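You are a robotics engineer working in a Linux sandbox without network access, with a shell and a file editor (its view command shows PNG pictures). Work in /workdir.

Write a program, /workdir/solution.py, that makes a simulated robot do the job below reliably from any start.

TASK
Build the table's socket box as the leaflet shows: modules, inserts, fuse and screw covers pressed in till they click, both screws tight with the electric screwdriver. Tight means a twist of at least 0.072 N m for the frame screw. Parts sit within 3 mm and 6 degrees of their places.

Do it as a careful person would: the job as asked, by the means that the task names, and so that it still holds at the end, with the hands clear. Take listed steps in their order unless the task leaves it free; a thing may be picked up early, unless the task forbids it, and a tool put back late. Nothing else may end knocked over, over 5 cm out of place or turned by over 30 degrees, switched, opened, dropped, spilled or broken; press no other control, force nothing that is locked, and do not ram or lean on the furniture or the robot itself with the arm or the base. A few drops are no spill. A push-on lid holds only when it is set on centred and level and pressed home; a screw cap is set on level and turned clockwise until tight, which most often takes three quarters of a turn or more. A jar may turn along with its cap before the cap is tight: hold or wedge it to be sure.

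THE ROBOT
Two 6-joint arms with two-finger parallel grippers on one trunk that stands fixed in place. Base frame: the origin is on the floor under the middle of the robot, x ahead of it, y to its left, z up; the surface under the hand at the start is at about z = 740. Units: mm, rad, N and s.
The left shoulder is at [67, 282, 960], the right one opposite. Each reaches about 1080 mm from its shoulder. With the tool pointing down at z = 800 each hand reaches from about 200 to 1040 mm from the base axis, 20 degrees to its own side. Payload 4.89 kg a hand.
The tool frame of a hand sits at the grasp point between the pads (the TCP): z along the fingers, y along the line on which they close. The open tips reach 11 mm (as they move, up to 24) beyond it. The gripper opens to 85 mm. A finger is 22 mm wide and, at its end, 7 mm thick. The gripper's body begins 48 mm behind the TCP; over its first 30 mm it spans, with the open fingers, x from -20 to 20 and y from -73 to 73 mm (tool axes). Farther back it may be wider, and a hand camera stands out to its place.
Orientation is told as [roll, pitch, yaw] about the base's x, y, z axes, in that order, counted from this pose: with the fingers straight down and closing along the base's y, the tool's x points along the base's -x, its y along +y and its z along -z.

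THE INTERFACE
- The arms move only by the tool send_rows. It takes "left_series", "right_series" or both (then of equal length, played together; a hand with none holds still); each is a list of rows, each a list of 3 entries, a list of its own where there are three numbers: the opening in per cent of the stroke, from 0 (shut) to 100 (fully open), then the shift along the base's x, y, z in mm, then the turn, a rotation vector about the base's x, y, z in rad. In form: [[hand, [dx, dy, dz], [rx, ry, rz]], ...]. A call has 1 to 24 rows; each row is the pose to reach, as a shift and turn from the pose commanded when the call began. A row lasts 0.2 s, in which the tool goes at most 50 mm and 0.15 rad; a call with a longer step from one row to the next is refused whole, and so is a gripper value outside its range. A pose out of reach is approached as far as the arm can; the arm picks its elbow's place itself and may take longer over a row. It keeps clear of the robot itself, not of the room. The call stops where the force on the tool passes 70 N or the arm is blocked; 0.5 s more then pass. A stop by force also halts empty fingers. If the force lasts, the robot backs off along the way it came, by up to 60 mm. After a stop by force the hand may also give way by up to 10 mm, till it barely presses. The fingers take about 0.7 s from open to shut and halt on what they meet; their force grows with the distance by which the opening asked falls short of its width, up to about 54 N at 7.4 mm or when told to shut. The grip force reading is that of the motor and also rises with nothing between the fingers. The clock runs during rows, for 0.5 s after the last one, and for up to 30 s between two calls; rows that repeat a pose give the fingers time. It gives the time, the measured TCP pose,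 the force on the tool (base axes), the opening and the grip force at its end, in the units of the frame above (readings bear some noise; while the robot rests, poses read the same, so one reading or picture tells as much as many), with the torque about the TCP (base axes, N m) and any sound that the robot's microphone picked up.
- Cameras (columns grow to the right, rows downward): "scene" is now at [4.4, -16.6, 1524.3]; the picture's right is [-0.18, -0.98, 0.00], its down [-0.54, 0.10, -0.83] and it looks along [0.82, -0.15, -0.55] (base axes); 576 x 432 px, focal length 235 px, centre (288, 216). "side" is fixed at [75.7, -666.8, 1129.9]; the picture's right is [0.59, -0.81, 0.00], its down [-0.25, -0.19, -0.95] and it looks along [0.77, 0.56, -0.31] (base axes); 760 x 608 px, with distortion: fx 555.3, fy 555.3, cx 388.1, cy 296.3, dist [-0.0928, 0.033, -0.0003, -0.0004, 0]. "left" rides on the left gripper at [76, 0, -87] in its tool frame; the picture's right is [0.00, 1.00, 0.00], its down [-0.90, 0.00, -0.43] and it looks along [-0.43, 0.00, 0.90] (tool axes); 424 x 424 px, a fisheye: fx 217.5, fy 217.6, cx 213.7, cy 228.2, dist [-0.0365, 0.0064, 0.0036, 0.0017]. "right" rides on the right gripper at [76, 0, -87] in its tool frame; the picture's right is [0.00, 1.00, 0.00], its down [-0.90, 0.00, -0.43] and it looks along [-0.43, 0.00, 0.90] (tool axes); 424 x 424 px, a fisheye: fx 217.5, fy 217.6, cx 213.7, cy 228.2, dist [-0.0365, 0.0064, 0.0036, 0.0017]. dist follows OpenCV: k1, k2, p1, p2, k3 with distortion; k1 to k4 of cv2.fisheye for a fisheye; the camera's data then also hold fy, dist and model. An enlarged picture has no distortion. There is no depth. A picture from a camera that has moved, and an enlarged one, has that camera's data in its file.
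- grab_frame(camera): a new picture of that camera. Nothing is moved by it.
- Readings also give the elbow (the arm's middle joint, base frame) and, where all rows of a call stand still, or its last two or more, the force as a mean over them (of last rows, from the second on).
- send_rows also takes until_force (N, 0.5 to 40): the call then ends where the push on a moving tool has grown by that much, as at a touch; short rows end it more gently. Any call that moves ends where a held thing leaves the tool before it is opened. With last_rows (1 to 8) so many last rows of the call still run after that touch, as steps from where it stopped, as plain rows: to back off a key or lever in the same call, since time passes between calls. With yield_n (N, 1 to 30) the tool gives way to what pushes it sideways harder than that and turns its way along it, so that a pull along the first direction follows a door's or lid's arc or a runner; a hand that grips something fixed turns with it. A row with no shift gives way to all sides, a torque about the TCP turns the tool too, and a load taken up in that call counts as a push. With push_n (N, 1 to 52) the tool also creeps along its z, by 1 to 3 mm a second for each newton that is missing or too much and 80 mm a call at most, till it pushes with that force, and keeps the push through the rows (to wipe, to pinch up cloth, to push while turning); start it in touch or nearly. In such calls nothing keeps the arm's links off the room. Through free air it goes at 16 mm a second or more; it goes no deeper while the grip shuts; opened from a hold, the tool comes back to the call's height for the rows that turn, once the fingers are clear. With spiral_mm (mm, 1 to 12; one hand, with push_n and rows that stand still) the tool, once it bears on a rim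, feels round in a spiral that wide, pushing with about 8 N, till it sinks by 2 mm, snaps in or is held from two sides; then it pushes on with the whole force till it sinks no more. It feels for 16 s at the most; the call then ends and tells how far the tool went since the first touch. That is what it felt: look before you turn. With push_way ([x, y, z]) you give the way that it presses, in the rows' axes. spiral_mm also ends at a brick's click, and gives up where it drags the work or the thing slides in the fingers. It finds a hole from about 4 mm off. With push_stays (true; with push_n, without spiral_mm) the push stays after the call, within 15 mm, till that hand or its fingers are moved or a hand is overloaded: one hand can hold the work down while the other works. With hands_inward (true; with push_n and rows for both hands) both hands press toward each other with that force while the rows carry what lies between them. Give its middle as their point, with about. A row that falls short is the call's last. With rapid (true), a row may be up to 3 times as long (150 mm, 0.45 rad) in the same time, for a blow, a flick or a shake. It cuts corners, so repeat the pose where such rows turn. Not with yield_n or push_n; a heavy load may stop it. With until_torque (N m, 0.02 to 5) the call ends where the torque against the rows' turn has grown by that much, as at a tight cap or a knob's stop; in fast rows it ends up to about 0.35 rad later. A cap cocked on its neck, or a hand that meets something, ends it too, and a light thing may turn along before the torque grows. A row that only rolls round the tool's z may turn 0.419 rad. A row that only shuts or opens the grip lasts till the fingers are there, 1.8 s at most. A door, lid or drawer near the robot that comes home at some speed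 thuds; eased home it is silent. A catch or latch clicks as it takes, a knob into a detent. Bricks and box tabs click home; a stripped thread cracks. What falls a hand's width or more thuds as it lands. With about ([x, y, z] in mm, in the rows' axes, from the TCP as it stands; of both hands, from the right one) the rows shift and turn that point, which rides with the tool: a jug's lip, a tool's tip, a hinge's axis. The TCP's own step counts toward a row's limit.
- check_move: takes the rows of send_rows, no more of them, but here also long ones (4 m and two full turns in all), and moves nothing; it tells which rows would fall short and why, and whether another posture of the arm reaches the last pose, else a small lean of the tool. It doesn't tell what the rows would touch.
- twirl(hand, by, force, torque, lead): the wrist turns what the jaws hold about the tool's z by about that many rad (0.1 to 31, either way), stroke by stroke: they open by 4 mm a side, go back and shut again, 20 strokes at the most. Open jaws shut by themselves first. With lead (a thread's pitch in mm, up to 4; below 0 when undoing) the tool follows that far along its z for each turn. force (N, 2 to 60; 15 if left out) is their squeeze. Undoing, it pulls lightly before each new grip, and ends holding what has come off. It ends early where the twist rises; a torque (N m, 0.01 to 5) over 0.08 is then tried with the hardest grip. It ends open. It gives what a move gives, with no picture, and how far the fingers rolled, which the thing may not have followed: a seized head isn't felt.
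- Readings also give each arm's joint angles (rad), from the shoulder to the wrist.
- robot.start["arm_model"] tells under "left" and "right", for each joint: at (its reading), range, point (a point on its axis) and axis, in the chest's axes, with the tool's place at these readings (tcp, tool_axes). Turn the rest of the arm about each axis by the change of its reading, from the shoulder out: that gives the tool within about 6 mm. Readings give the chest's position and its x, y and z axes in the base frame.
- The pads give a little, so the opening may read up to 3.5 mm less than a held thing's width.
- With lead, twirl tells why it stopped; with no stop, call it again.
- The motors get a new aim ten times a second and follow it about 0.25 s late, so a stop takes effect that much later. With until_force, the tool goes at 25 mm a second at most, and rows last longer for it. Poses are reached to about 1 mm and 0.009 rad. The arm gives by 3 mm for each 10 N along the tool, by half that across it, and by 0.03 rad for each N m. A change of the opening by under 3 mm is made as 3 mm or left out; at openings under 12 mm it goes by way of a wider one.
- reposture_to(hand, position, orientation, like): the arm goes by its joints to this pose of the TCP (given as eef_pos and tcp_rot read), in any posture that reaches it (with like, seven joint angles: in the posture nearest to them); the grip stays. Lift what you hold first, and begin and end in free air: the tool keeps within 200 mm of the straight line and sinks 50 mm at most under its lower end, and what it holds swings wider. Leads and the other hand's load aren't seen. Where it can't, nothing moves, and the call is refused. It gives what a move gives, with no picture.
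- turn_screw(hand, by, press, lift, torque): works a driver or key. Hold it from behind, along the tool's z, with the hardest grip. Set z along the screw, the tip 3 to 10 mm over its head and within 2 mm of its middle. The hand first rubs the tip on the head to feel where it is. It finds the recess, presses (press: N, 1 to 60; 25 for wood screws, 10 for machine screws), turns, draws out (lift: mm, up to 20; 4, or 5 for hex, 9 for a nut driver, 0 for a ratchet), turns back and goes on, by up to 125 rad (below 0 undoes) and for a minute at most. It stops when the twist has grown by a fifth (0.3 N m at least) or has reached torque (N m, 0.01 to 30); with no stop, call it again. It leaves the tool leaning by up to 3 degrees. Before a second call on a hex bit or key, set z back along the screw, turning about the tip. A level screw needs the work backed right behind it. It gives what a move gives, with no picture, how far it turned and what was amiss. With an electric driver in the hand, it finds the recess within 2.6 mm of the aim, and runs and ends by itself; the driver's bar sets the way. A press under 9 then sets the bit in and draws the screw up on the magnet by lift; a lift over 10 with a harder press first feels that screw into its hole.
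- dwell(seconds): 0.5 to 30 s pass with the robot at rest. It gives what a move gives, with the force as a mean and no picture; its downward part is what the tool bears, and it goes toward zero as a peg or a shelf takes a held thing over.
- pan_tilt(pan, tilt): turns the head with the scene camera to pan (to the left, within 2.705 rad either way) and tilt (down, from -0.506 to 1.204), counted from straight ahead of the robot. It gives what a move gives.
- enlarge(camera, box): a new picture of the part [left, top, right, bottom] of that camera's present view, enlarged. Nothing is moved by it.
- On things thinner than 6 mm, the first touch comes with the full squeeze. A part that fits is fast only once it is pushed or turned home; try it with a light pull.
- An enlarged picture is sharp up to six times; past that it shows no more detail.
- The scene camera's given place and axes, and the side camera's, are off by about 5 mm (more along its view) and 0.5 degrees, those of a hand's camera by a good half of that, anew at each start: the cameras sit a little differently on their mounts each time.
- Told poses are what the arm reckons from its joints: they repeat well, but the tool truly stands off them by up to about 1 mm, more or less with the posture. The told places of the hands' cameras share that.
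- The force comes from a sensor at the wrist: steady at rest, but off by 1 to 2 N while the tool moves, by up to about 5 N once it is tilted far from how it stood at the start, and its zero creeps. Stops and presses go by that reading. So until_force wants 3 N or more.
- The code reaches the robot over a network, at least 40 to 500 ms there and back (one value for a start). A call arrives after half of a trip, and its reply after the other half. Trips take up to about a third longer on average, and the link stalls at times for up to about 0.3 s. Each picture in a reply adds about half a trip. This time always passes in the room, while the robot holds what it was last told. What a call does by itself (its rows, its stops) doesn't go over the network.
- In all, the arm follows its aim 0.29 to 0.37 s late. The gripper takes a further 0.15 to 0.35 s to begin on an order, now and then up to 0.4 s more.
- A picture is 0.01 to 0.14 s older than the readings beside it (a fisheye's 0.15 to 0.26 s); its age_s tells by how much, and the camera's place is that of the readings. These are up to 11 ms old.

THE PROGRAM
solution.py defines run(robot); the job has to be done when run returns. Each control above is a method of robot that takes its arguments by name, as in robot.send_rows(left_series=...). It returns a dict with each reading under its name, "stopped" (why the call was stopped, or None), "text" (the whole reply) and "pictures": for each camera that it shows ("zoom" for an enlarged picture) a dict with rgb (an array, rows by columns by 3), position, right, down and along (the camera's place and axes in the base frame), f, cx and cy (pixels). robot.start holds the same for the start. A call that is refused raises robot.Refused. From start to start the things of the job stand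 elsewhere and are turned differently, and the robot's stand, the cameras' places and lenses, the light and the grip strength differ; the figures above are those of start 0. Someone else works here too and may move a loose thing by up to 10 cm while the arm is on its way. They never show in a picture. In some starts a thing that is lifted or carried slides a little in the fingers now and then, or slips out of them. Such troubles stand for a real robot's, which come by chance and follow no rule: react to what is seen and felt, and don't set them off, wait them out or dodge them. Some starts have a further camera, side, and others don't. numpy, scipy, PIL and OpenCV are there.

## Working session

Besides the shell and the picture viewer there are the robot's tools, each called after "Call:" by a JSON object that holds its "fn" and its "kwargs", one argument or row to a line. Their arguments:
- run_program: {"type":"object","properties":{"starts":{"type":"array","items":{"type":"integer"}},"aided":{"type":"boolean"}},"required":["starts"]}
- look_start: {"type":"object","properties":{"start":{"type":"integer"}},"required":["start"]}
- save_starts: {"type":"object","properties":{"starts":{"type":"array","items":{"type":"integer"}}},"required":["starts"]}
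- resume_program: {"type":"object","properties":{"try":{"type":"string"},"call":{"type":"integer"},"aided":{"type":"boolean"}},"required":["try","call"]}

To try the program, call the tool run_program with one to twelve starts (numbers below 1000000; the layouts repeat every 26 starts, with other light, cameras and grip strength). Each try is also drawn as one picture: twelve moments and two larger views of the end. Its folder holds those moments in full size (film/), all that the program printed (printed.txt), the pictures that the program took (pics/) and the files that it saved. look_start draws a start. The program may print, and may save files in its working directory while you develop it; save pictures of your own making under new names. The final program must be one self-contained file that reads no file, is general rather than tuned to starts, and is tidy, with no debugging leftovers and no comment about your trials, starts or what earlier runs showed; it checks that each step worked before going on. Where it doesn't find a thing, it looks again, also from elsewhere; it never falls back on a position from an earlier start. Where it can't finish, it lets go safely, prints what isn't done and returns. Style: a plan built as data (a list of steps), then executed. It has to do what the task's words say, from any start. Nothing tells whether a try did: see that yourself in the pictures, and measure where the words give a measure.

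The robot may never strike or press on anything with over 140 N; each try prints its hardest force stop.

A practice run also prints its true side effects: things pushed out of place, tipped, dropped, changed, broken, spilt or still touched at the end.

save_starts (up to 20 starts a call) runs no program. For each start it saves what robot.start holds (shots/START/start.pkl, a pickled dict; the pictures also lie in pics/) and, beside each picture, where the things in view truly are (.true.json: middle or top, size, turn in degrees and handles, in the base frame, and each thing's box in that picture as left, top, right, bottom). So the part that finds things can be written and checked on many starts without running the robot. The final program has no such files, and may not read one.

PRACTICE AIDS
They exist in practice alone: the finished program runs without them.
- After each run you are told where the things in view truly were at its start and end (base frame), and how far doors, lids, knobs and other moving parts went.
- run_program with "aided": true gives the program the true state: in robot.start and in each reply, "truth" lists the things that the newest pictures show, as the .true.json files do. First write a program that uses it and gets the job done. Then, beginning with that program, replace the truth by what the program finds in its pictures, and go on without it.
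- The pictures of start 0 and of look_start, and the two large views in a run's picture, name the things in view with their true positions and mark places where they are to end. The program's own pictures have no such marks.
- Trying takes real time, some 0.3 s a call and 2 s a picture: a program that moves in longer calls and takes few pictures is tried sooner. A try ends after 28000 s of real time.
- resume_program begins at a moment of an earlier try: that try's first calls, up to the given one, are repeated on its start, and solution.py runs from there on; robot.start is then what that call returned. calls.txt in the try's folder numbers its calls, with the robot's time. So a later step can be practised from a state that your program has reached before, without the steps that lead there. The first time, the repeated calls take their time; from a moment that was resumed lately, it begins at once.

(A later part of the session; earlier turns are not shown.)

```bash
cd /workdir; cat src/35_parts.py
```

```text
# ----------------------------------------------------------------------------
# The parts. Each stands in its own frame as it does in the finished box:
# x to the right as seen from the FRONT label, z up, the origin in its middle
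# ----------------------------------------------------------------------------

BAYS = 49.0 * (np.arange(6) - 2.5)
SCREW_X, POCKET_X, FUSE_X, SLOT_X = 155.0, 10.5, 11.0, 173.5
RECESS = 2.8        # how deep the driver's bit goes into a screw's head
CATCH = 3.55        # a loose insert stands higher than this over its own pocket, and lower over another
DECALS = {"blue": (3.7, 4.4), "yellow": (3.7, 4.4), "purple": (2.2, 3.0), "green": (2.7, 2.7)}     # a point on each outline
LEFT_INSERTS = {"grey carrier": "blue insert", "beige carrier": "purple insert"}


def housing_shape():
    end = np.array([(179, -28), (179, -10.5), (173.5, -10.5), (173.5, -15.5), (164.5, -15.5),
                    (164.5, 15.5), (173.5, 15.5), (173.5, 10.5), (179, 10.5), (179, 28)])
    outline = np.vstack([end, -end])
    shape = Shape(2.0).solid((-179, -28, -20), (179, 28, -12))
    for a, b, normal in shape.sides(outline, 20):
        shape.edge(a, b, Z, normal, inset=0.3)
    shape.walls(rectangle(179, 28), -20, 20, None).face(outline, 20, "aluminium")
    for x in BAYS:
        shape.mark(rectangle(23, 23, x), 20, "aluminium", hole=True)
    for x in BAYS[1:] - 24.5:
        shape.solid((x - 1.5, -28, -20), (x + 1.5, 28, 20))
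    for sign in (-1, 1):
        shape.mark(circle(2.7, sign * SCREW_X), 20, hole=True)
        shape.solid((-179, sign * 23, -20), (179, sign * 28, 20))
        shape.solid((sign * 145.5, -28, -20), (sign * 179, 28, 20))
    for x in (-139, -145, -133, -87, -81, -75):
        shape.tell((x, -28, 2.5), -Y, "label").tell((-x, 28, 2.5), Y, "not label")
    return shape


def frame_shape():
    shape = Shape(2.0).prism(rectangle(179, 28), -5.5, 5.5, "black", 0.6)
    window = rectangle(146.5, 23.4)
    shape.mark(window, 5.5, hole=True).rim(window, -5.5, -1, -1)
    for sign in (-1, 1):
        shape.mark(circle(3.25, sign * SCREW_X), 5.5, hole=True)
        shape.solid((-179, sign * 23.4, -5.5), (179, sign * 28, 5.5))
        shape.solid((sign * 146.5, -28, -5.5), (sign * 179, 28, 5.5))
        for x in np.linspace(-140, 140, 40):
            shape.spot((x, sign * 25.6, 5.5), Z, "black")
    return shape


def module_shape(colour):
    shape, top, foot = Shape(2.0), rectangle(22.5, 22.5), rectangle(22.2, 22.2)
    shape.rim(top, 22, rounding=0.3).face(top, 22, colour).walls(top, -6.5, 22, colour, 0.3)
    shape.rim(foot, -22, -1, 1, 1.8).face(foot, -22, colour, -1).walls(foot, -22, -6.5, colour, 1.8)
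    return shape.solid((-22.2, -22.2, -22), (22.2, 22.2, 6)).solid((-22.5, -22.5, -6.5), (22.5, 22.5, 22))


def switch_shape():
    shape = module_shape("black").mark(rectangle(7, 13, -10.3), 25, "red")
    for x, y in rectangle(4, 9, -10.3):
        shape.tell((x, y, 25), Z, "red")
    return shape.mark(circle(6.5, FUSE_X), 22, hole=True).solid((-17.3, -13, 22), (-3.3, 13, 25))


def mains_shape():
    shape = module_shape("white").mark(circle(19.5), 22, "white", hole=True)
    shape.boxes = Boxes.between((-22.2, -22.2, -22), (22.2, 22.2, 6.5))
    for angle in np.arange(4) * math.pi / 2:
        shape.solid((19.5, -22.5, -6.5), (22.5, 22.5, 22), turn(angle * Z))
        shape.solid((19.5, -8, 6.5), (23.5, 8, 22), turn((angle + math.pi / 4) * Z))
        shape.tell(9.5 * heading(angle) + 6.5 * Z, Z, "white" if angle % math.pi else "hole")
    for x, y in circle(19.5)[1::3]:
        shape.tell((x, y, 22), Z, "edge")
    return shape


def charger_shape():
    shape = module_shape("teal")
    for y in (-7.7, 7.7):
        shape.mark(rectangle(8, 3, 0, y), 22, "not teal").tell((y, 0, 22), Z, "teal")
        for x in (-4, 0, 4):
            shape.tell((x, y, 22), Z, "not teal")
    return shape


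def carrier_shape(colour):
    shape = module_shape(colour)
    for x in (-POCKET_X, POCKET_X):
        shape.mark(rectangle(7.95, 8.95, x), 22, "hole", hole=True)
        for point in ((x, 8.95, 22), (x, -8.95, 22), (1.757 * x, 4, 22), (1.757 * x, -4, 22)):
            shape.tell(point, Z, "edge")
    return shape


def tee_shape(colour):
    half = np.array([(-8.5, -15), (-0.5, -15), (-0.5, -10), (8.5, -10)])
    shape = Shape(1.2).prism(np.vstack([half, half[::-1] * (1, -1)]), -13, 13, colour, 1.0)
    return shape.solid((-8.5, -15, -13), (-0.5, 15, 13)).solid((-0.5, -10, -13), (8.5, 10, 13))


def inlet_shape():
    shape = tee_shape("black")
    for z in (2.4, 3.4, 4.4):
        shape.tell((8.5, 0, z), X, "edge").tell((8.5, 0, -z), X, "not edge")
    return shape


def insert_shape(colour):
    shape = Shape(1.2).block(7.5, 8.5, -13, 13, colour, 1.3).blank(rectangle(6, 7), 13)
    for (x, y), corner in zip(rectangle(*DECALS[colour]), rectangle(5.5, 6.3)):
        shape.tell((x, y, 13), Z, "edge").tell((x, y, -13), -Z, "not edge").spot((*corner, 13), Z, colour)
    return shape


def fuse_shape():
    shape = Shape(1.2).turned([(2.7, -12), (4.7, -12), (6, -10.2), (6, 13), (5, 14), (0, 14)], "orange")
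    shape.turned([(0, -14), (1.7, -14), (2.7, -13), (2.7, -12)], "steel")
    for x, y in rectangle(0.8, 0.8):
        shape.tell((x, y, 14), Z, "orange").tell((x, y, -14), -Z, "not orange")
    return shape


def screw_shape():
    profile = [(0, -10), (1.6, -10), (2.4, -9), (2.4, 5.8), (4.5, 5.8), (4.5, 8.5), (3.5, 9.5), (0, 9.5)]
    return Shape(0.8).turned(profile, "steel")


def cover_shape():
    return Shape(0.8).turned([(0, -5), (8, -5), (8, 3.5), (4.8, 4.9), (0, 5.5)], "white")


def finger_shape():
    """The two pads of the open gripper, in the tool frame."""
    shape, tip = Shape(1.0), tip_length(STROKE)
    for sign in (-1, 1):
        inner, strip, outer = (sign * (STROKE / 2 + y) for y in (0.44, 2.03, 7.1))
        root = tip - 37.03
        shape.edge((-PAD_HALF, inner, root), (-PAD_HALF, inner, tip - 7), -X, -sign * Y)
        for y in (strip, outer):
            shape.edge((PAD_HALF, y, root), (PAD_HALF, y, tip - 7), X, X)
        shape.edge((PAD_HALF, strip, root), (PAD_HALF, outer, root), X, X, inset=0.5)
        shape.edge((PAD_HALF, inner, tip), (PAD_HALF, outer, tip), X, Z, 4.03, crease=0, inset=0.8)
    return shape


def leaflet_shape():
    """The lower part of the leaning leaflet; x runs along its foot."""
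    back = turn(-0.44 * X)
    sheet = Shape(8.0).edge((-210, 0, 0), (210, 0, 0), -Y, -Y)
    for x in (-210, 210):
        sheet.edge((x, 0, 0), (x, 0, 100), -Y, -Y)
    for x, z in itertools.product(np.linspace(-200, 200, 25), (6, 20, 35)):
        sheet.spot((x, 0, z), -Y, "white")
    shape = Shape(8.0).add(sheet, pose(axes=back)).solid((-212, 0, 0), (212, 60, 297), back)
    return shape.solid((-212, 50, 0), (212, 200, 20))


def block_shape():
    shape = Shape(3.0).block(57, 17.5, -7.5, 7.5, "wood")
    for x, radius in ((-41.3, 2.7), (0, 2.7), (41.3, 6.3)):
        shape.mark(circle(radius, x), 7.5, hole=True)
    return shape


def stand_shape():
    return Shape(3.0).block(52.5, 35, -35, 35, "wood", 0.3).mark(circle(5.3), 35, hole=True)


BIT = 112.5      # how far the tip of the driver's bit lies under its body


def driver_shape():
    """The electric screwdriver, from the tip of its bit; the red end of its bar points along -y."""
    shape = Shape(2.0).block(20.9, 20.9, BIT, BIT + 108, "orange", 5.7)
    shape.turned([(3, BIT - 25), (6.3, BIT - 25), (14.4, BIT - 16.5), (14.4, BIT)], "black")
    shape.turned([(3, 7.5), (3, BIT - 25)], "steel").solid((-0.5, -0.5, 0), (0.5, 0.5, 7.5))
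    return shape.add(Shape(1.5).block(4, 10, BIT - 13.7, BIT - 5.3, "red", 0.6), pose([0, -21, 0]))


@dataclass
class Hold:
    """Two faces to grip: how far apart, where (a box between them), and how much of them (mm2)."""
    closing: np.ndarray
    width: float
    low: tuple
    high: tuple
    area: float
    cost: float = 0.0


UPRIGHT, ON_ITS_BACK, ON_ITS_SIDE = np.eye(3), turn(math.pi / 2 * Y), turn(math.pi / 2 * X)
END_FOR_END, SCREW_REST = turn(math.pi * X), turn(math.radians(81) * Y)
ANY_SIDE = (UPRIGHT, ON_ITS_BACK, ON_ITS_SIDE, END_FOR_END, ON_ITS_BACK.T, ON_ITS_SIDE.T)


@dataclass(eq=False)
class Kind:
    """One kind of part."""
    shape: Shape
    symmetry: int = 1           # how many turns about its z leave it the same; 0 if it is round
    holds: tuple = ()
    rests: tuple = (UPRIGHT,)   # the ways in which it may lie: first the usual one, then the steadiest
    sink: float = 0.0           # how far it goes down from the rim of its place till it is home
    guided: float = 0.0         # how far of that the fingers must take it
    tops: tuple = ()            # the points at which it is pressed home
    pressing: float = 0.0       # the opening of the fingers that press it
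    clicks: bool = True
    seen: float = 0.5           # the least score of a picture that shows it

    def height(self, axes):
        """How high its origin is above the table when it rests with these axes."""
        edges = self.shape.edges
        rounded = edges[:, :3] @ axes[2] - edges[:, 12] * np.linalg.norm(np.cross(edges[:, 3:6], axes[2]), axis=1)
        return -min(rounded.min(), (self.shape.boxes.corners() @ axes[2]).min())

    def rested(self, place):
        """The pose nearest to this one in which it lies still on the table."""
        ups = np.vstack([rest[2] @ self.alike()[:, :3, :3] for rest in self.rests]) @ place[:3, :3].T
        up = ups[ups[:, 2].argmax()]
        axes = turn(unit(np.cross(up, Z)) * math.acos(min(up[2], 1))) @ place[:3, :3]
        return pose([*place[:2, 3], TABLE + self.height(axes)], axes)

    def laid(self, place, rests):
        """Poses in which it lies on the table at this spot, in these ways; the first is nearest to the one given."""
        place, middle = self.rested(place), point_of(place, self.shape.middle)
        others = [self.rested(pose(middle - rest @ self.shape.middle, rest)) for rest in rests
                  if (self.alike()[:, :3, :3] @ rest[2] @ place[2, :3]).max() < 0.98]
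        return [place, *others]

    def swing(self, place):
        """By how much its heading may have been mistaken."""
        if self.symmetry == 0 and abs(place[2, 2]) > 0.9:
            return 0.0
        return math.pi if self.shape.size < 150 else 16 / self.shape.size

    def alike(self):
        """The turns that leave it the same."""
        count = self.symmetry or 24
        return pose(axes=turn(np.arange(count)[:, None] * math.tau / count * Z))


def module(shape, symmetry=2, top=22.0, pressing=0.0):
    holds = (Hold(Y, 45, (-22, 0, -6), (22, 0, 22), 280), Hold(X, 45, (0, -22, -6), (0, 22, 22), 280),
             Hold(Y, 44, (-20, 0, -20), (20, 0, 6), 280, 0.2), Hold(X, 44, (0, -20, -20), (0, 20, 6), 280, 0.2))
    return Kind(shape, symmetry, holds, ANY_SIDE[:8 - 2 * symmetry], sink=32, guided=16, tops=(top * Z,), pressing=pressing)


def tee(shape):
    holds = (Hold(X, 17, (0, -9, -12), (0, 9, 12), 170), Hold(Y, 30, (-8, 0, -12), (-1, 0, 12), 80, 0.1),
             Hold(Y, 20, (1, 0, -12), (8, 0, 12), 80, 0.2), Hold(Z, 26, (-8, -9, 0), (8, 9, 0), 170, 0.1))
    rests = (UPRIGHT, ON_ITS_BACK.T, ON_ITS_BACK, ON_ITS_SIDE, ON_ITS_SIDE @ turn(-0.507 * Z))
    if shape.tells:     # without them, it is the same either way up
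        rests += tuple(rest @ END_FOR_END for rest in (UPRIGHT, *rests[3:]))
    return Kind(shape, 1, holds, rests, sink=26, guided=10, tops=(13 * Z,), clicks=False)


def insert(colour):
    holds = (Hold(Y, 17, (-7, 0, -12), (7, 0, 12), 130), Hold(X, 15, (0, -8, -12), (0, 8, 12), 140),
             Hold(Z, 26, (-7, -8, 0), (7, 8, 0), 150))
    return Kind(insert_shape(colour), 2, holds, (ON_ITS_BACK, UPRIGHT, ON_ITS_SIDE, END_FOR_END), sink=23, guided=9, tops=(13 * Z,))


KINDS = {
    "leaflet": Kind(leaflet_shape()),
    "stand": Kind(stand_shape(), 2),
    "block": Kind(block_shape()),
    "driver": Kind(driver_shape(), 1, (Hold(X, 42, (0, -15, BIT + 62), (0, 15, BIT + 102), 600),), sink=65.5, guided=65.5),
    "housing": Kind(housing_shape(), 1,
                    (Hold(Y, 56, (-11, 0, -18), (11, 0, 20), 550), Hold(X, 3, (0, -12, -5), (0, 12, 20), 300, 0.5))),
    "frame": Kind(frame_shape(), 2, (Hold(Y, 56, (44, 0, -5), (66, 0, 5), 200),
                                     *(Hold(Y, 4.6, (44, y, -5), (66, y, 5), 200) for y in (-25.7, 25.7))),
                  sink=12, guided=12, tops=((-168, 0, 5.5), (168, 0, 5.5)), clicks=False),
    "switch": module(switch_shape(), 1, pressing=32),
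    "mains": module(mains_shape(), top=6.5),
    "charger": module(charger_shape()),
    "grey carrier": module(carrier_shape("grey")),
    "beige carrier": module(carrier_shape("beige")),
    "inlet": tee(inlet_shape()),
    "grommet": tee(tee_shape("red")),
    "fuse": Kind(fuse_shape(), 0, (Hold(Y, 12, (0, 0, -10), (0, 0, 13), 11),), (ON_ITS_BACK, END_FOR_END),
                 sink=22, guided=8, tops=(14 * Z,)),
    "cover": Kind(cover_shape(), 0, (Hold(Y, 16, (-1, 0, -4), (1, 0, 3), 18),), (UPRIGHT, ON_ITS_BACK, END_FOR_END),
                  sink=3.7, guided=3.7, tops=(5.5 * Z,)),
    "screw": Kind(screw_shape(), 0, (Hold(Y, 9, (-1.5, 0, 5.5), (1.5, 0, 8.5), 16),), (SCREW_REST, END_FOR_END),
                  sink=11.6, guided=4, seen=0.4),
    **{f"{colour} insert": insert(colour) for colour in DECALS},
}
```

```bash
cd /workdir; cat src/40_vision.py src/50_motion.py
```

```text
# ----------------------------------------------------------------------------
# Vision: laying shapes over pictures
# ----------------------------------------------------------------------------

def sample(image, pixels):
    """The image's values at these pixels, which have the form (rows, columns, 2)."""
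    return cv2.remap(image, np.float32(pixels), None, cv2.INTER_LINEAR, borderMode=cv2.BORDER_REPLICATE)


# Tint (log of red and of blue over green), its tolerance, and the range of the log brightness,
# all in a light that gives the table its usual green and the brightness 1.
TABLE_GREEN = np.array([0.86, 1.0, 0.87])
COLOURS = {
    "table": (-0.15, -0.14, 0.07, -0.9, 0.4), "aluminium": (-0.03, 0.0, 0.08, -0.8, 2.0),
    "white": (-0.01, -0.03, 0.08, -0.15, 2.0), "grey": (-0.03, 0.01, 0.08, -0.9, 0.15),
    "black": (0.0, 0.01, 0.13, -4.0, 0.0), "hole": (0.0, -0.1, 0.5, -5.0, -0.45),
    "steel": (-0.08, -0.07, 0.14, -3.0, 2.0),
    "beige": (0.08, -0.22, 0.1, -0.6, 0.7), "wood": (0.2, -0.42, 0.14, -1.1, 0.5),
    "teal": (-0.85, 0.0, 0.15, -1.5, 0.5), "green": (-0.65, -0.5, 0.15, -1.6, 0.4),
    "blue": (-0.45, 0.52, 0.17, -1.5, 0.5), "purple": (0.2, 0.45, 0.17, -1.6, 0.4),
    "yellow": (0.12, -1.05, 0.17, -1.2, 0.6), "orange": (0.6, -0.78, 0.2, -1.2, 0.6),
    "red": (1.0, -0.08, 0.2, -1.3, 0.6), "label": (0.13, -1.4, 0.4, -2.0, 1.0),
}


def table_colour(rgb, expected):
    """The colour of the table in this picture: that of the pixels with about the expected tint."""
    pixels = cv2.blur(rgb, (3, 3))[::4, ::4].reshape(-1, 3) + 3.0
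    tint = np.log(pixels / expected)
    alike = np.linalg.norm(tint - tint.mean(1, keepdims=True), axis=1) < 0.06
    return np.median(pixels[alike], 0) if alike.mean() > 0.1 else expected


def colour_map(picture, name):
    """How well each pixel has this colour, from 0 to 1."""
    if name.startswith("not "):
        return 1 - colour_map(picture, name[4:])
    cache = picture.cache
    if name == "edge" and name not in cache:
        smooth = cv2.GaussianBlur(np.float32(picture.rgb), (0, 0), 1.8)
        span = np.linalg.norm(cv2.morphologyEx(smooth, cv2.MORPH_GRADIENT, np.ones((9, 9))), axis=2)
        cache[name] = np.clip(span / (smooth.mean(2) + 40) / 0.15 - 0.45, 0, 1)
    if "tint" not in cache:
        even = (cv2.GaussianBlur(np.float32(picture.rgb), (0, 0), 0.8) + 3) * np.float32(
            TABLE_GREEN / table_colour(picture.rgb, picture.table))
        cache["tint"], cache["light"] = np.log(even[..., ::2] / even[..., 1:2]), np.log(even.mean(2))
    if name not in cache:
        *usual, tolerance, darkest, lightest = COLOURS[name]
        usual, tint, light = np.float32(usual), cache["tint"], cache["light"]
        if usual @ usual > 0.22:        # glare and shade pale or deepen a strong colour
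            usual = usual * np.clip(tint @ usual / (usual @ usual), 0.55, 2.0)[..., None]
        match = np.clip(2 - 1.5 * np.linalg.norm(tint - usual, axis=2) / tolerance, 0, 1)
        match *= np.clip(0.5 + 5 * np.minimum(light - darkest, lightest - light), 0, 1)
        if name == "steel":             # it mirrors the table, and shows by its glints and shades
            patchy = np.abs(light - cv2.medianBlur(light, 5)) + np.abs(light - cv2.blur(light, (11, 11)))
            match *= np.clip(cv2.blur(patchy, (3, 3)) / 0.06 - 0.5, 0, 1)
        cache[name] = np.float16(match)
    return cache[name]


def hand_boxes(opening):
    """The gripper as boxes in the tool frame, for what it hides."""
    half, tip, boxes = opening / 2, tip_length(opening), Boxes.between((-38, -42, -130), (32, 42, -62))
    boxes += Boxes.between((-20, -30, -70), (20, 30, -48))
    for sign in (-1, 1):
        boxes += Boxes.between((-11, sign * (half + 0.3), tip - 38), (11, sign * (half + 7.5), tip - 1))
        boxes += Boxes.between((-8, sign * (half + 7), tip - 38), (8, sign * (half + 13.5), tip - 4))
        boxes += Boxes.between((-19, sign * (half - 1), tip - 56), (19, sign * (half + 30), tip - 38))
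        boxes += Boxes.between((-19, sign * (half * 0.4 + 2), -70), (19, sign * (half + 40), tip - 56))
    return boxes


class View:
    """A picture together with what stands in the way in it."""

    def __init__(self, picture, others=Boxes()):
        self.picture = picture
        self.blockers = (others + hand_boxes(picture.opening).moved(picture.tool)).grown(0.5)

    def _shown(self, shape, place, local, normals):
        """Which of these surface points of the placed shape are in sight."""
        points, eye = apply(place, local), self.picture.eye
        shown = self.picture.inside(self.picture.project(points))
        blockers = self.blockers.near(np.vstack([points[shown], eye]), 0)
        shown[shown] = ~(shape.boxes.grown(-0.2).hide((local + 0.4 * normals)[shown], point_of(inverse(place), eye))
                         | blockers.hide(points[shown], eye))
        return shown

    def outline(self, shape, place):
        """The shape's visible edges: their points, their normals in the picture, their weights."""
        centres, ways, first, second, radius, clear = np.split(shape.edges, (3, 6, 9, 12, 13), 1)
        sight = unit(point_of(inverse(place), self.picture.eye) - centres)
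        a, b = (first * sight).sum(1, keepdims=True), (second * sight).sum(1, keepdims=True)
        crease = (a > 0) & (b > 0)
        normals = unit(np.where(crease, first + second, first * abs(b) + second * abs(a)))
        weights = np.where(crease, clear * (np.minimum(a, b) > 0.12), 1.0 * ((a > 0) | (b > 0)))[:, 0]
        keep = (weights > 0.05) & (np.abs((ways * sight).sum(1)) < 0.95)
        local = centres + radius * normals
        keep[keep] = self._shown(shape, place, local[keep], (normals * (1 + radius))[keep])
        points = apply(place, local[keep])
        along = unit(self.picture.project(points + ways[keep] @ place[:3, :3].T) - self.picture.project(points))
        return points, along[:, ::-1] * (1, -1), weights[keep]

    def spots(self, shape, place):
        """The shape's visible spots of colour."""
        local, normals = shape.spots[:, :3], shape.spots[:, 3:]
        keep = (unit(point_of(inverse(place), self.picture.eye) - local) * normals).sum(1) > 0.3
        keep[keep] = self._shown(shape, place, local[keep], normals[keep])
        return apply(place, local[keep]), shape.colours[keep]

    def tells(self, shape, place):
        """For each of the shape's visible tells, how well it has its colour."""
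        eye = point_of(inverse(place), self.picture.eye)
        return [look_up(colour_map(self.picture, colour)[None], 0, self.picture.project(point_of(place, point)))
                for point, normal, colour in shape.tells
                if unit(eye - point) @ normal > 0.25 and self._shown(shape, place, point[None], normal[None])[0]]

    def edge_offsets(self, pixels, across, reach):
        """How far along `across` the nearest good edge lies from each pixel, and how clear it is."""
        if "smooth" not in self.picture.cache:
            self.picture.cache["smooth"] = cv2.GaussianBlur(np.float32(self.picture.rgb), (0, 0), 0.7)
        offsets = np.arange(-math.ceil(reach) - 2, math.ceil(reach) + 2.1, 0.5)
        lines = pixels[:, None] + offsets[:, None] * across[:, None]
        along = (across[:, ::-1] * (1, -1))[:, None]
        profile = sum(sample(self.picture.cache["smooth"], lines + k * along) for k in (-2, 0, 2)) / 3
        slope = np.linalg.norm(profile[:, 4:] - profile[:, :-4], axis=2)
        contrast = slope / (profile[:, 2:-2].mean(2) + 40)
        offsets = offsets[2:-2]
        peak = np.zeros(slope.shape, bool)
        peak[:, 1:-1] = (slope[:, 1:-1] >= slope[:, :-2]) & (slope[:, 1:-1] > slope[:, 2:])
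        clarity = peak * contrast ** 2 / (contrast ** 2 + 0.09 ** 2)
        best = (clarity * contrast ** 0.3 * np.exp(-(offsets / reach) ** 2))[:, 1:-1].argmax(1) + 1
        rows = np.arange(len(pixels))
        before, top, after = (slope[rows, best + k] for k in (-1, 0, 1))
        fraction = np.clip(0.5 * (after - before) / np.maximum(2 * top - before - after, 1e-6), -1, 1)
        return offsets[best] + 0.5 * fraction, clarity[rows, best]


def firmness(axis, slide, spin, lift, lean):
    """Weights for a thing that lies against a plane: it may slide and spin in it, but hardly leave it."""
    normal = np.outer(axis, axis)
    weights = np.zeros((6, 6))
    weights[:3, :3] = normal / lift ** 2 + (np.eye(3) - normal) / slide ** 2
    weights[3:, 3:] = normal / spin ** 2 + (np.eye(3) - normal) / lean ** 2
    return weights


def fit(sights, guess, prior, reaches=(6, 4, 3, 2, 2), expected=None):
    """Moves a shape from the guess till its edges lie on those of the pictures.

    sights: pairs of a view and the shape that it shows. Gives the pose and the share of the
    edges that were found.
    """
    place, support, pivot = guess, 0.0, None
    expected = guess if expected is None else expected
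    for reach in reaches:
        outlines = [(view, *view.outline(shape, place)) for view, shape in sights]
        outlines = [outline for outline in outlines if len(outline[1]) > 5]
        if not outlines:
            return guess, 0.0
        if pivot is None:
            pivot = point_of(inverse(place), np.vstack([outline[1] for outline in outlines]).mean(0))
        middle, rows = point_of(place, pivot), []
        for view, points, across, weights in outlines:
            picture = view.picture
            pixels = picture.project(points)
            offsets, clarity = view.edge_offsets(pixels, across, reach)
            slopes = np.stack([((picture.project(points + 0.01 * e) - pixels) * across).sum(1) / 0.01
                               for e in (X, Y, Z)], 1)
            noise = math.hypot(0.4, 0.05 * picture.scale(middle))
            rows.append(np.column_stack([slopes, np.cross(points - middle, slopes), offsets]) / noise)
            rows[-1] = np.column_stack([rows[-1], weights, clarity])
        rows = np.vstack(rows)
        jacobian, offsets, weights, clarity = rows[:, :6], rows[:, 6], rows[:, 7], rows[:, 8]
        astray = np.concatenate([point_of(expected, pivot) - middle,
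                                 turn_vector(expected[:3, :3] @ place[:3, :3].T)])
        twist = np.zeros(6)
        for width in (2.0 * reach, 1.2 * reach, 0.7 * reach, 0.7 * reach):
            trust = weights * clarity / (1 + ((offsets - jacobian @ twist) / width) ** 2) ** 2
            weighted = jacobian.T * trust * min(1, 60 / weights.sum())
            twist = np.linalg.solve(weighted @ jacobian + prior, weighted @ offsets + prior @ astray)
        place = twisted(place, twist, middle)
        support = np.average(clarity / (1 + ((offsets - jacobian @ twist) / 3) ** 4), weights=weights)
    return place, support


def edge_maps(picture, spread):
    """For eight directions, how clear an edge runs within `spread` pixels of each pixel."""
    if ("edges", spread) not in picture.cache:
        smooth = cv2.GaussianBlur(np.float32(picture.rgb), (0, 0), 0.8)
        slopes = np.stack([cv2.Sobel(smooth, -1, *order) / 4 for order in ((1, 0), (0, 1))], -1)
        energy = (slopes ** 2).sum(-1)
        main = np.take_along_axis(slopes, energy.argmax(2)[..., None, None], 2)[:, :, 0]
        contrast = energy.sum(2) / (smooth.mean(2) + 40) ** 2
        angle, maps = np.arctan2(main[..., 1], main[..., 0]), []
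        for k in range(8):
            clarity = contrast / (contrast + 0.14 ** 2) * np.cos(angle - np.float32(k * math.pi / 8)) ** 6
            clarity = cv2.dilate(clarity, np.ones((spread // 2 * 2 + 1,) * 2))
            maps.append(cv2.GaussianBlur(clarity, (0, 0), 0.3 + 0.35 * spread))
        picture.cache["edges", spread] = np.float16(maps)
    return picture.cache["edges", spread]


def look_up(maps, layers, pixels):
    columns, rows = np.moveaxis(np.rint(pixels).astype(int), -1, 0)
    return maps[layers, rows.clip(0, maps.shape[1] - 1), columns.clip(0, maps.shape[2] - 1)].astype(np.float32)


def search(sights, places, shifts, step):
    """Tries every one of the places with every shift, and gives the pose that matches best."""
    best, most = places[0], -1.0
    for place in places:
        edges, colours = [np.zeros((len(shifts), 0))], [np.zeros((len(shifts), 0))]
        for view, shape in sights:
            picture = view.picture
            points, across, weights = view.outline(shape, place)
            if len(points) > 5:
                few = np.flatnonzero(weights > 0.5)[::len(points) // 150 + 1]
                layers = np.rint(np.arctan2(across[few, 1], across[few, 0]) * 8 / math.pi).astype(int) % 8
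                spread = min((1, 2, 4, 8), key=lambda n: abs(n - step * picture.scale(points.mean(0))))
                pixels = picture.project(points[few] + shifts[:, None])
                edges.append(look_up(edge_maps(picture, spread), layers, pixels))
            points, names = view.spots(shape, place)
            for name in set(names):
                pixels = picture.project(points[names == name][::len(points) // 80 + 1] + shifts[:, None])
                colours.append(look_up(colour_map(picture, name)[None], 0, pixels))
        scores = sum(found.sum(1) / (found.shape[1] + 2) for found in map(np.hstack, (edges, colours)))
        if scores.max() > most:
            best, most = shifted(place, shifts[scores.argmax()]), scores.max()
    return best


def grid(axes, reach, step):
    """Shifts along these axes, up to `reach` either way."""
    steps = np.linspace(-reach, reach, 2 * math.ceil(reach / step) + 1)
    return np.array(list(itertools.product(steps, repeat=len(axes)))) @ np.array(axes)


def colour_share(sights, place, only=None):
    """The share of the shape's visible spots (or of those of one colour) that look as they should."""
    found = [np.zeros(0)]
    for view, shape in sights:
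        points, names = view.spots(shape, place)
        for name in set(names) & {only} if only else set(names):
            pixels = view.picture.project(points[names == name])
            found.append(look_up(colour_map(view.picture, name)[None], 0, pixels))
    found = np.concatenate(found)
    return found.sum() / (len(found) + 0.5)


def locate(shape, guess, views, reach, swing, axis=Z, lift=1.0, lean=0.005):
    """Finds a shape that may be `reach` mm and `swing` rad from the guess, square to the axis.

    Gives its pose, and a score from 0 to 1 for how well the pictures bear it out.
    """
    sights = [(view, shape) for view in views]
    points = np.vstack([view.outline(shape, guess)[0] for view in views] + [np.zeros((0, 3))])
    if len(points) < 10:
        return guess, 0.0
    middle = points.mean(0)
    size = np.linalg.norm(np.cross(points - middle, axis), axis=1).mean() * 1.3
    finest = 1.5 / max(view.picture.scale(middle) for view in views)
    first = unit(np.cross(axis, guess[:3, np.abs(axis @ guess[:3, :3]).argmin()]))
    place, step = guess, max(reach / 8, finest, size * swing / 40)
    while True:
        angles = grid([[1]], min(swing, math.pi), 1.5 * step / size)
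        places = [twisted(place, np.concatenate([np.zeros(3), angle * axis]), middle) for angle in angles]
        place = search(sights, places, grid([first, np.cross(axis, first)], reach, step), step)
        if step < 2.5 * finest:
            break
        reach, swing, step = 1.5 * step, min(swing, 2 * step / size), max(step / 3, finest)
    place, support = fit(sights, place, firmness(axis, 3.0, 3.0 / size, min(lift, shape.size / 80), min(lean, 0.6 / shape.size)))
    glare = 0.4 if finest < 0.5 else 0.0        # from close by, glare may wash out a thing's colour
    return place, math.sqrt(support * max(colour_share(sights, place), glare))


def recognise(kind, shape, guesses, views, reach, before, trust=0.0):
    """Tells which way round a thing lies, near one of the guesses; the first counts `trust` more.

    Gives its pose, its score, and how sure that way is: by its lead over the next best, and by its tells.
    Of ways that look the same, the one that is nearest to its pose `before` is taken.
    """
    def apart(a, b):
        return min(gap(twin, b)[1] for twin in a @ alike)

    laden = len(shape.edges) > len(kind.shape.edges)
    ways, alike = [], kind.alike()[:1 if laden else None]
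    for guess in guesses:
        found, _ = locate(shape, guess, views, reach, kind.swing(guess))
        for quarter in range(4):
            place = twisted(found, quarter * math.pi / 2 * np.eye(6)[5], point_of(found, shape.middle))
            if all(apart(place, other) > 0.3 for *_, other in ways):
                place, _ = locate(shape, place, views, 2, 0.02)
                fits = [(view, *locate(shape, place, [view], 1.5, 0.01)) for view in views]
                score = np.mean([score for _, _, score in fits if score] or 0)
                tells = [match - 0.5 for view, seen, _ in fits for match in view.tells(kind.shape, seen)]
                weight = 20 * score + 7 * sum(tells) / (len(tells) + 2) - 0.2 * apart(place, before)
                ways.append((weight + trust * (guess is guesses[0]), score, 10 * np.mean(tells or 1), place))
    ways.sort(key=lambda way: -way[0])
    if DEBUG: print([(round(w, 1), round(s, 2), round(math.degrees(apart(p, DEBUG[0])))) for w, s, _, p in ways[:4]])
    weight, score, telling, place = ways[0]
    twins = place @ alike[:None if kind.symmetry else 1]
    return min(twins, key=lambda twin: gap(twin, before)[1]), score, min(weight - (ways + [(0,)])[1][0], telling)


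def locate_held(shape, guess, views):
    """Finds a shape between the fingers, where it may have slid or swung; gives its pose and support.

    The pictures tell little along their line of sight, so the least move that explains them is taken.
    """
    sights, picture = [(view, shape) for view in views], views[0].picture
    closing, slack = picture.tool[:3, 1], max(1, gap(picture.tool, guess)[0] / 40)
    snug = firmness(closing, 0.1, 0.001, 0.1, 0.001) / slack ** 2
    place, support = fit(sights, guess, snug)
    if support < 0.78:
        found, _ = locate(shape, guess, views, 9, min(0.35, 25 / shape.size), closing, 0.1, 0.001)
        found, better = fit(sights, found, firmness(closing, 1, 0.02, 0.1, 0.001), (3, 2, 2), guess)
        if better > support + 0.03:
            place, support = fit(sights, found, snug, (10, 8), guess)[0], better
    if gap(place, guess)[0] > 1.5:      # so large a move is most likely a slide downward
        snug[:3, :3] -= 0.85 * snug[2, 2] * np.outer(Z, Z)
        place, _ = fit(sights, place, snug, (8,), guess)
    return place, support


def locate_in(pictures, others, shape, guess, swing):
    """Locates a shape in those of the pictures that show most of it."""
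    views = [View(picture, others) for picture in pictures]
    shown = np.array([len(view.outline(shape, guess)[0]) for view in views])
    order = [k for k in np.argsort(-shown)[:2 if shape.size < 150 else 6] if shown[k] > 0.3 * shown.max()]
    return locate(shape, guess, [views[k] for k in order], min(4 + shape.size / 9, 16), swing)


class TopView:
    """The table as seen from above, put together from several pictures."""
    CELL = 2.0
    ORIGIN, CELLS = np.array([480.0, -760.0]), (380, 760)

    def __init__(self, pictures, known):
        self.pictures, self.known = pictures, known
        self.clear = [self._clear(picture) for picture in pictures]
        table, self.coverage = self.colour("table", TABLE)
        self.bare = table > 0.5
        _, patches = cv2.connectedComponents(cv2.morphologyEx(np.uint8(self.bare), cv2.MORPH_OPEN, np.ones((11, 11))))
        largest = np.bincount(patches.ravel(), patches.ravel() > 0).argmax()
        self.on_table = cv2.fillConvexPoly(np.zeros(self.CELLS, np.uint8),
                                           cv2.convexHull(cv2.findNonZero(np.uint8(patches == largest))), 1)

    def inland(self, points):
        """How far these points lie from the table's edge."""
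        depth = cv2.distanceTransform(np.pad(self.on_table[1:-1, 1:-1], 1), cv2.DIST_L2, 3) * self.CELL
        return look_up(depth[None], 0, ((points[..., :2] - self.ORIGIN) / self.CELL)[..., ::-1])

    def _clear(self, picture):
        """The pixels that show neither the hand nor a thing that is known already."""
        clear = np.ones(picture.rgb.shape[:2], np.float32)
        for corners in (self.known.grown(2) + hand_boxes(picture.opening).moved(picture.tool)).corners():
            if ((corners - picture.eye) @ picture.place[:3, 2]).min() > 5:
                cv2.fillConvexPoly(clear, cv2.convexHull(np.int32(picture.project(corners))), 0)
        return clear

    def colour(self, name, level):
        """For each cell, how well it has this colour, and how many pictures show it."""
        to_base = np.array([[0, self.CELL, self.ORIGIN[0]], [self.CELL, 0, self.ORIGIN[1]], [0, 0, level]])
        total = np.zeros(self.CELLS + (2,), np.float32)
        for picture, clear in zip(self.pictures, self.clear):
            lens = np.array([[picture.f, 0, picture.centre[0]], [0, picture.f, picture.centre[1]], Z])
            warp = lens @ picture.place[:3, :3].T @ (to_base - np.outer(picture.eye, Z))
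            layers = cv2.GaussianBlur(np.dstack([colour_map(picture, name) * clear, clear]), (0, 0),
                                      0.4 * self.CELL * picture.f / (picture.eye[2] - level))
            ahead = warp[2, 0] * np.arange(self.CELLS[1]) + warp[2, 1] * np.arange(self.CELLS[0])[:, None]
            total += (ahead + warp[2, 2] > 0)[..., None] * cv2.warpPerspective(
                layers, warp, self.CELLS[::-1], flags=cv2.INTER_LINEAR | cv2.WARP_INVERSE_MAP)
        return total[..., 0] / np.maximum(total[..., 1], 0.5), total[..., 1]

    def candidates(self, kind, shape, rest, count):
        """The poses at which the table shows a patch of the shape's main colour and its form, and how well."""
        points, normals, height = shape.spots[:, :3], shape.spots[:, 3:], kind.height(rest)
        shown = (normals @ rest[2] > 0.3) & ~shape.boxes.grown(-0.2).hide(points + 0.4 * normals, 1e5 * rest[2])
        name = Counter(shape.colours[shown]).most_common(1)[0][0]
        spots = points[shown & (shape.colours == name)] @ rest.T
        colour, _ = self.colour(name, TABLE + height + spots[:, 2].mean())
        size, moat = np.linalg.norm(spots[:, :2], axis=1).max(), 2 + 2 * shape.spacing + 0.3 * height
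        half = math.ceil((size + moat + 8) / self.CELL)
        best, headings = np.zeros(self.CELLS, np.float32), np.zeros(self.CELLS)
        for angle in np.arange(0, math.tau, min(8 / size, 0.5)):
            inner = np.zeros((2 * half + 1,) * 2, np.float32)
            np.add.at(inner, tuple(np.int32(np.rint((spots @ turn(angle * Z).T)[:, :2] / self.CELL) + half).T), 1)
            away = cv2.distanceTransform(np.uint8(inner == 0), cv2.DIST_L2, 3) * self.CELL
            outer = (away > moat) & (away < moat + 8)
            match = cv2.filter2D(colour, -1, inner / inner.sum() - 0.7 * outer / outer.sum(),
                                 borderType=cv2.BORDER_CONSTANT)
            headings[match > best] = angle
            best = np.maximum(best, match)
        if height < 6:      # what is so low has bare table all round it
            ring = cv2.circle(np.zeros((17, 17), np.float32), (8, 8), 8, 1)
            best *= cv2.filter2D(np.float32(self.bare), -1, ring / ring.sum())
        best *= cv2.erode(self.on_table, np.ones((5, 25)), borderValue=0) | (size > 100)
        for _ in range(count):
            cell = np.unravel_index(best.argmax(), best.shape)
            if best[cell] < 0.15:
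                return
            spot = [*(self.ORIGIN + self.CELL * np.array(cell)), TABLE + height]
            yield pose(spot, turn(headings[cell] * Z) @ rest), best[cell]
            cv2.circle(best, (int(cell[1]), int(cell[0])), int(min(size, 30) / self.CELL + 4), 0, -1)

    def find(self, kind, shape, rests):
        """The best match for this shape in the pictures: its pose and its score."""
        best, most = (None, 0.0), 0.0
        for found, match in self.candidates(kind, shape, kind.rests[0], 3):
            for guess in kind.laid(found, rests) if match > most else ():
                place, score = locate_in(self.pictures, self.known, shape, guess, kind.swing(guess))
                if score * match > most and score > kind.seen:
                    best, most = (place, score), score * match
        return best


def calibrate(arm):
    """Finds where the hand's camera truly sits, by the open fingers in its picture."""
    picture = arm.photo(point_of(arm.tool, (0, 0, 0)), 62)
    mount = picture.place = inverse(picture.tool) @ picture.place
    view = View(picture)
    view.blockers = Boxes()
    sights = [(view, finger_shape())]
    fingers = search(sights, [pose()], grid([X, Y, Z], 10, 0.9), 0.9)
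    fingers, support = fit(sights, fingers, firmness(Z, 3, 0.004, 3, 0.004), expected=pose())
    if support > 0.8:
        arm.camera_fix = inverse(arm.mount) @ inverse(fingers) @ mount
    return support > 0.8


# ----------------------------------------------------------------------------
# Moving clear of things
# ----------------------------------------------------------------------------

ROOM_HALF_WIDTH = 770.0


def balls_floor(tool, balls):
    """The height of the hand's lowest point."""
    return (apply(tool, balls[:, :3])[:, 2] - balls[:, 3]).min()


def gaps(centres, radii, boxes):
    """For each set of balls, how near it comes to a box, to the table or to the room's sides."""
    if not centres.size:
        return np.zeros(centres.shape[:-2])
    nearest = np.minimum(centres[..., 2] - TABLE, ROOM_HALF_WIDTH - np.abs(centres[..., 1]))
    limit = (nearest - radii).min(-1, keepdims=True).clip(0, 36) + radii
    return (np.minimum(nearest, boxes.near(centres, limit.max()).distance(centres, limit)) - radii).min(-1)


def clearance(side, tools, balls, boxes):
    """How near the arm comes to things at each tool pose; minus infinity where it doesn't reach."""
    posture = Posture(side, tools)
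    ok, out = posture.ok, np.full(len(tools), -np.inf)
    out[ok] = np.minimum(gaps(apply(tools[ok], balls[:, :3]), balls[:, 3], boxes),
                         gaps(posture.centres[ok], posture.radii, boxes))
    return out


def route(side, start, goal, balls, boxes, height, vias):
    """Rows that lead to the goal clear of everything, slowly where things are near, and if they can, over the vias.

    On its way across, the hand keeps `height` mm over the table, above things that may have been moved.
    """
    ends = np.stack([start, goal])
    rolls, room = Posture(side, ends).roll, clearance(side, ends, balls, boxes).clip((-40, -3), 12)
    turning = abs(rolls[1] - rolls[0]) + np.linalg.norm(goal[:3, 2] - start[:3, 2])
    homeward = unit((ARM_BASE * [1, SIDES[side], 1] - ends[:, :3, 3]) * [1, 1, 0])
    pulls = [(0, 0)] + [pair for pull in (25, 70, 150, 260) for pair in ((pull, pull), (pull, 0), (0, pull))]
    detours = sorted(itertools.product((0, 12, 25, 45, 70, 110, 160, 230, 300), pulls, [()]),
                     key=lambda detour: detour[0] + 1.2 * max(detour[1]))
    for rise, pull, stations in [(rise, (0, 0), vias) for rise in (0, 12, 25, 45, 70) if len(vias)] + detours:
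        first, last = ends[:, :3, 3] + np.array(pull)[:, None] * homeward
        level = max(min(first[2], last[2]), TABLE + height) + rise
        over = np.array([first, *((x, y, level) for x, y in stations), last])
        over[:, 2] = np.maximum(over[:, 2], level)
        corners = np.stack([start[:3, 3], *over, goal[:3, 3]])
        lengths = np.linalg.norm(np.diff(corners, axis=0), axis=1) + 1e-3
        lengths[1:-1] *= 1 + 120 * turning / lengths[1:-1].sum()
        marks = np.concatenate([[0], lengths.cumsum()])
        along = np.linspace(0, marks[-1], int(marks[-1] / 4) + 2)
        share = np.interp(along, marks[[1, -2]], (0, 1))
        places = np.stack([np.interp(along, marks, column) for column in corners.T], 1)
        tools = rolled_tools(side, places, start[:3, 2] + share[:, None] * (goal[:3, 2] - start[:3, 2]),
                             rolls[0] + share * (rolls[1] - rolls[0]))
        wanted = np.minimum(np.minimum(room[0] + 0.15 * along, room[1] + 0.15 * along[::-1]), 12) - 1
        check = (along > 8) if not Posture(side, start).ok else along >= 0
        if (clearance(side, tools[check][::5], balls, boxes) < wanted[check][::5]).any():
            continue
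        free = clearance(side, tools, balls, boxes)
        if (free >= wanted)[check].all():
            steps = np.linalg.norm(np.diff(places, axis=0), axis=1)
            turns = np.linalg.norm(turn_vector(tools[1:, :3, :3] @ tools[:-1, :3, :3].swapaxes(1, 2)), axis=1)
            pace = np.clip(1.2 * np.maximum(free[1:], 0), 10, 42)
            time = np.concatenate([[0], np.maximum(steps / pace, turns / 0.115).cumsum()])
            rows = np.searchsorted(time, np.linspace(0, time[-1], math.ceil(time[-1]) + 1)[1:-1])
            return [*tools[rows], goal, goal]
    return None


@lru_cache(None)
def leanings():
    """Tool axes in every direction, upright or leaning about the fingers' closing line."""
    yaws, tilts = np.radians(np.arange(0, 360, 15)), np.radians(np.arange(-45, 61, 15))
    return (turn(yaws[:, None] * Z)[:, None] @ turn(tilts[:, None] * Y) @ DOWN).reshape(-1, 3, 3)
```

```bash
cd /workdir; cat dev/ed.py; cat /tmp/p3.py | head -12; cat src/10_geometry.py | sed -n 1,92p; sed -n 1,75p src/30_shapes.py; cat dev/off.py
```

```text
def sub(p,a,b,n=1):
    p='/workdir/src/'+[f for f in __import__('os').listdir('/workdir/src') if f.startswith(p)][0]
    s=open(p).read(); assert a in s,(p,a); assert n==0 or s.count(a)==1,('many',p,a); open(p,'w').write(s.replace(a,b))
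exec(open('/workdir/dev/ed.py').read())
def cut(p,a,b,new=''):
    p='/workdir/src/'+[f for f in __import__('os').listdir('/workdir/src') if f.startswith(p)][0]
    s=open(p).read(); i=s.index(a); j=s.index(b,i); open(p,'w').write(s[:i]+new+s[j:])
# --- send: go on after a stop that tells of a thing which was let go on purpose
cut('20','        for first in range(0, len(tools), 20):','            rows = [[round','''        while len(tools):
            part, tools = tools[:20], tools[20:]
''')
sub('20','''            if self.stopped:
                return False
        return True
''','''            if self.stopped and (self.held or "left the tool" not in self.stopped):
import itertools
import math
from collections import Counter
from contextlib import suppress
from dataclasses import dataclass, field
from functools import lru_cache

import cv2
import numpy as np
from scipy.spatial.transform import Rotation

cv2.setNumThreads(1)

# ----------------------------------------------------------------------------
# Geometry: poses are 4 x 4 matrices in the base frame, in mm and rad
# ----------------------------------------------------------------------------

X, Y, Z = np.eye(3)
TABLE = 740.0


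class Trouble(Exception):
    """A step did not go as planned; the caller may look again and retry."""


def unit(v):
    v = np.asarray(v, float)
    return v / np.maximum(np.linalg.norm(v, axis=-1, keepdims=True), 1e-12)


def turn(vector):
    return Rotation.from_rotvec(np.asarray(vector, float)).as_matrix()


def turn_vector(matrix):
    return Rotation.from_matrix(matrix).as_rotvec()


def pose(position=(0, 0, 0), axes=None):
    position = np.asarray(position, float)
    axes = np.eye(3) if axes is None else np.asarray(axes, float)
    out = np.zeros(np.broadcast_shapes(position.shape[:-1], axes.shape[:-2]) + (4, 4))
    out[..., :3, :3], out[..., :3, 3], out[..., 3, 3] = axes, position, 1
    return out


def inverse(t):
    back = np.swapaxes(t[..., :3, :3], -1, -2)
    return pose(-(back @ t[..., :3, 3:])[..., 0], back)


def apply(t, points):
    return np.asarray(points, float) @ np.swapaxes(t[..., :3, :3], -1, -2) + t[..., None, :3, 3]


def point_of(t, point):
    return t[..., :3, :3] @ np.asarray(point, float) + t[..., :3, 3]


def shifted(t, shift):
    return pose(t[..., :3, 3] + shift, t[..., :3, :3])


def twisted(t, twist, pivot):
    """The pose t, turned about the pivot and shifted; twist = (shift, turn)."""
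    spin = turn(twist[3:])
    return pose(spin @ (t[:3, 3] - pivot) + pivot + twist[:3], spin @ t[:3, :3])


def between(a, b, share):
    """The pose that lies this share of the way from a to b."""
    twist = np.concatenate([b[:3, 3] - a[:3, 3], turn_vector(b[:3, :3] @ a[:3, :3].T)])
    return twisted(a, share * twist, a[:3, 3])


def gap(a, b):
    """Distance and angle between two poses."""
    return (np.linalg.norm(a[:3, 3] - b[:3, 3]),
            np.linalg.norm(turn_vector(a[:3, :3] @ b[:3, :3].T)))


def heading(angle):
    return np.stack([np.cos(angle), np.sin(angle), np.zeros_like(angle)], -1)


def tool_axes(closing, pointing):
    """Tool axes from the fingers' closing line and the way they point."""
    closing, pointing = np.broadcast_arrays(unit(closing), unit(pointing))
    return np.stack([np.cross(closing, pointing), closing, pointing], -1)


DOWN = tool_axes(Y, -Z)


# ----------------------------------------------------------------------------
# Shapes: the edges, colours and bulk of things, in their own frames
# ----------------------------------------------------------------------------

class Boxes:
    """Solid boxes, which block the view and the way."""

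    def __init__(self, poses=(), halves=()):
        self.poses, self.halves = np.reshape(poses, (-1, 4, 4)), np.reshape(halves, (-1, 3))

    @staticmethod
    def between(low, high, axes=None):
        box = Boxes(pose(np.add(low, high) / 2), np.abs(np.subtract(high, low)) / 2)
        return box.moved(pose(axes=axes))

    def __add__(self, other):
        return Boxes(np.concatenate([self.poses, other.poses]), np.concatenate([self.halves, other.halves]))

    def moved(self, t):
        return Boxes(t @ self.poses, self.halves)

    def grown(self, by):
        return Boxes(self.poses, np.maximum(self.halves + by, 0.01))

    def corners(self):
        signs = np.array(list(itertools.product((-1, 1), repeat=3)))
        return apply(self.poses, self.halves[:, None] * signs)

    def points(self, spacing=16.0):
        """Points throughout the boxes, their corners among them."""
        grids = [itertools.product(*(np.linspace(-h, h, 2 + int(2 * h / spacing)) for h in half)) for half in self.halves]
        return np.vstack([apply(box, list(points)) for box, points in zip(self.poses, grids)])

    def near(self, points, distance):
        """Those boxes that may come within this distance of the points."""
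        points, corners = np.reshape(points, (-1, 3)), self.corners()
        keep = ((corners.min(1) < points.max(0) + distance) & (corners.max(1) > points.min(0) - distance)).all(1)
        return Boxes(self.poses[keep], self.halves[keep])

    def distance(self, points, limit=70.0):
        """From each point to the nearest box, up to the limit; below zero inside one."""
        flat = points.reshape(-1, 3)
        least = np.array(np.broadcast_to(limit, points.shape[:-1]), float).ravel()
        close, corners = np.arange(len(flat)), self.corners()
        for k in np.argsort(-corners[..., 2].max(1)):
            low, high, box = corners[k].min(0), corners[k].max(0), self.poses[k]
            some = close = close[flat[close, 2] - least[close] < high[2]]
            for axis in (1, 0):
                some = some[np.abs(flat[some, axis] - box[axis, 3]) < (high - low)[axis] / 2 + least[some]]
            beyond = np.abs((flat[some] - box[:3, 3]) @ box[:3, :3]) - self.halves[k]
            outside = np.linalg.norm(np.maximum(beyond, 0), axis=1)
            least[some] = np.minimum(least[some], outside + np.minimum(beyond.max(1), 0))
        return least.reshape(points.shape[:-1])

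    def hide(self, points, eye):
        """Which of the points are hidden from the eye."""
        if not len(self.poses) or not len(points):
            return np.zeros(len(points), bool)
        back = inverse(self.poses)
        start = apply(back, points)
        rays = point_of(back, eye)[:, None] - start
        rays = np.where(np.abs(rays) < 1e-9, 1e-9, rays)
        middle, spread = -start / rays, self.halves[:, None] / np.abs(rays)
        enter, leave = (middle - spread).max(-1), (middle + spread).min(-1)
        return ((enter < leave) & (leave > 0) & (enter < 1)).any(0)


def rectangle(half_x, half_y, x=0.0, y=0.0):
    return np.array([(-half_x, -half_y), (half_x, -half_y), (half_x, half_y), (-half_x, half_y)]) + (x, y)


def circle(radius, x=0.0, y=0.0):
    """A polygon whose sides touch the circle at their middles."""
exec(open('/workdir/dev/lib.py').read())
class R0:
    start={}; Refused=RuntimeError
def bench_at(run,n):
    return restore(R0(),run,n)
def top_plot(b,extra=(),out='/workdir/pics/m.png',k=0.8):
    im=np.dstack([b.top.on_table*90+40]*3).astype('u1'); im=cv2.resize(im,None,fx=2*k,fy=2*k)
    def px(p): return np.int32((p[...,:2]-TopView.ORIGIN)[...,::-1]*k)
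    for c in b.boxes().corners(): cv2.polylines(im,[cv2.convexHull(px(c))],True,(255,255,255),1)
    for bx in extra:
        for c in bx.corners(): cv2.polylines(im,[cv2.convexHull(px(c))],True,(0,0,255),1)
    cv2.imwrite(out,im[::-1,::-1])
```

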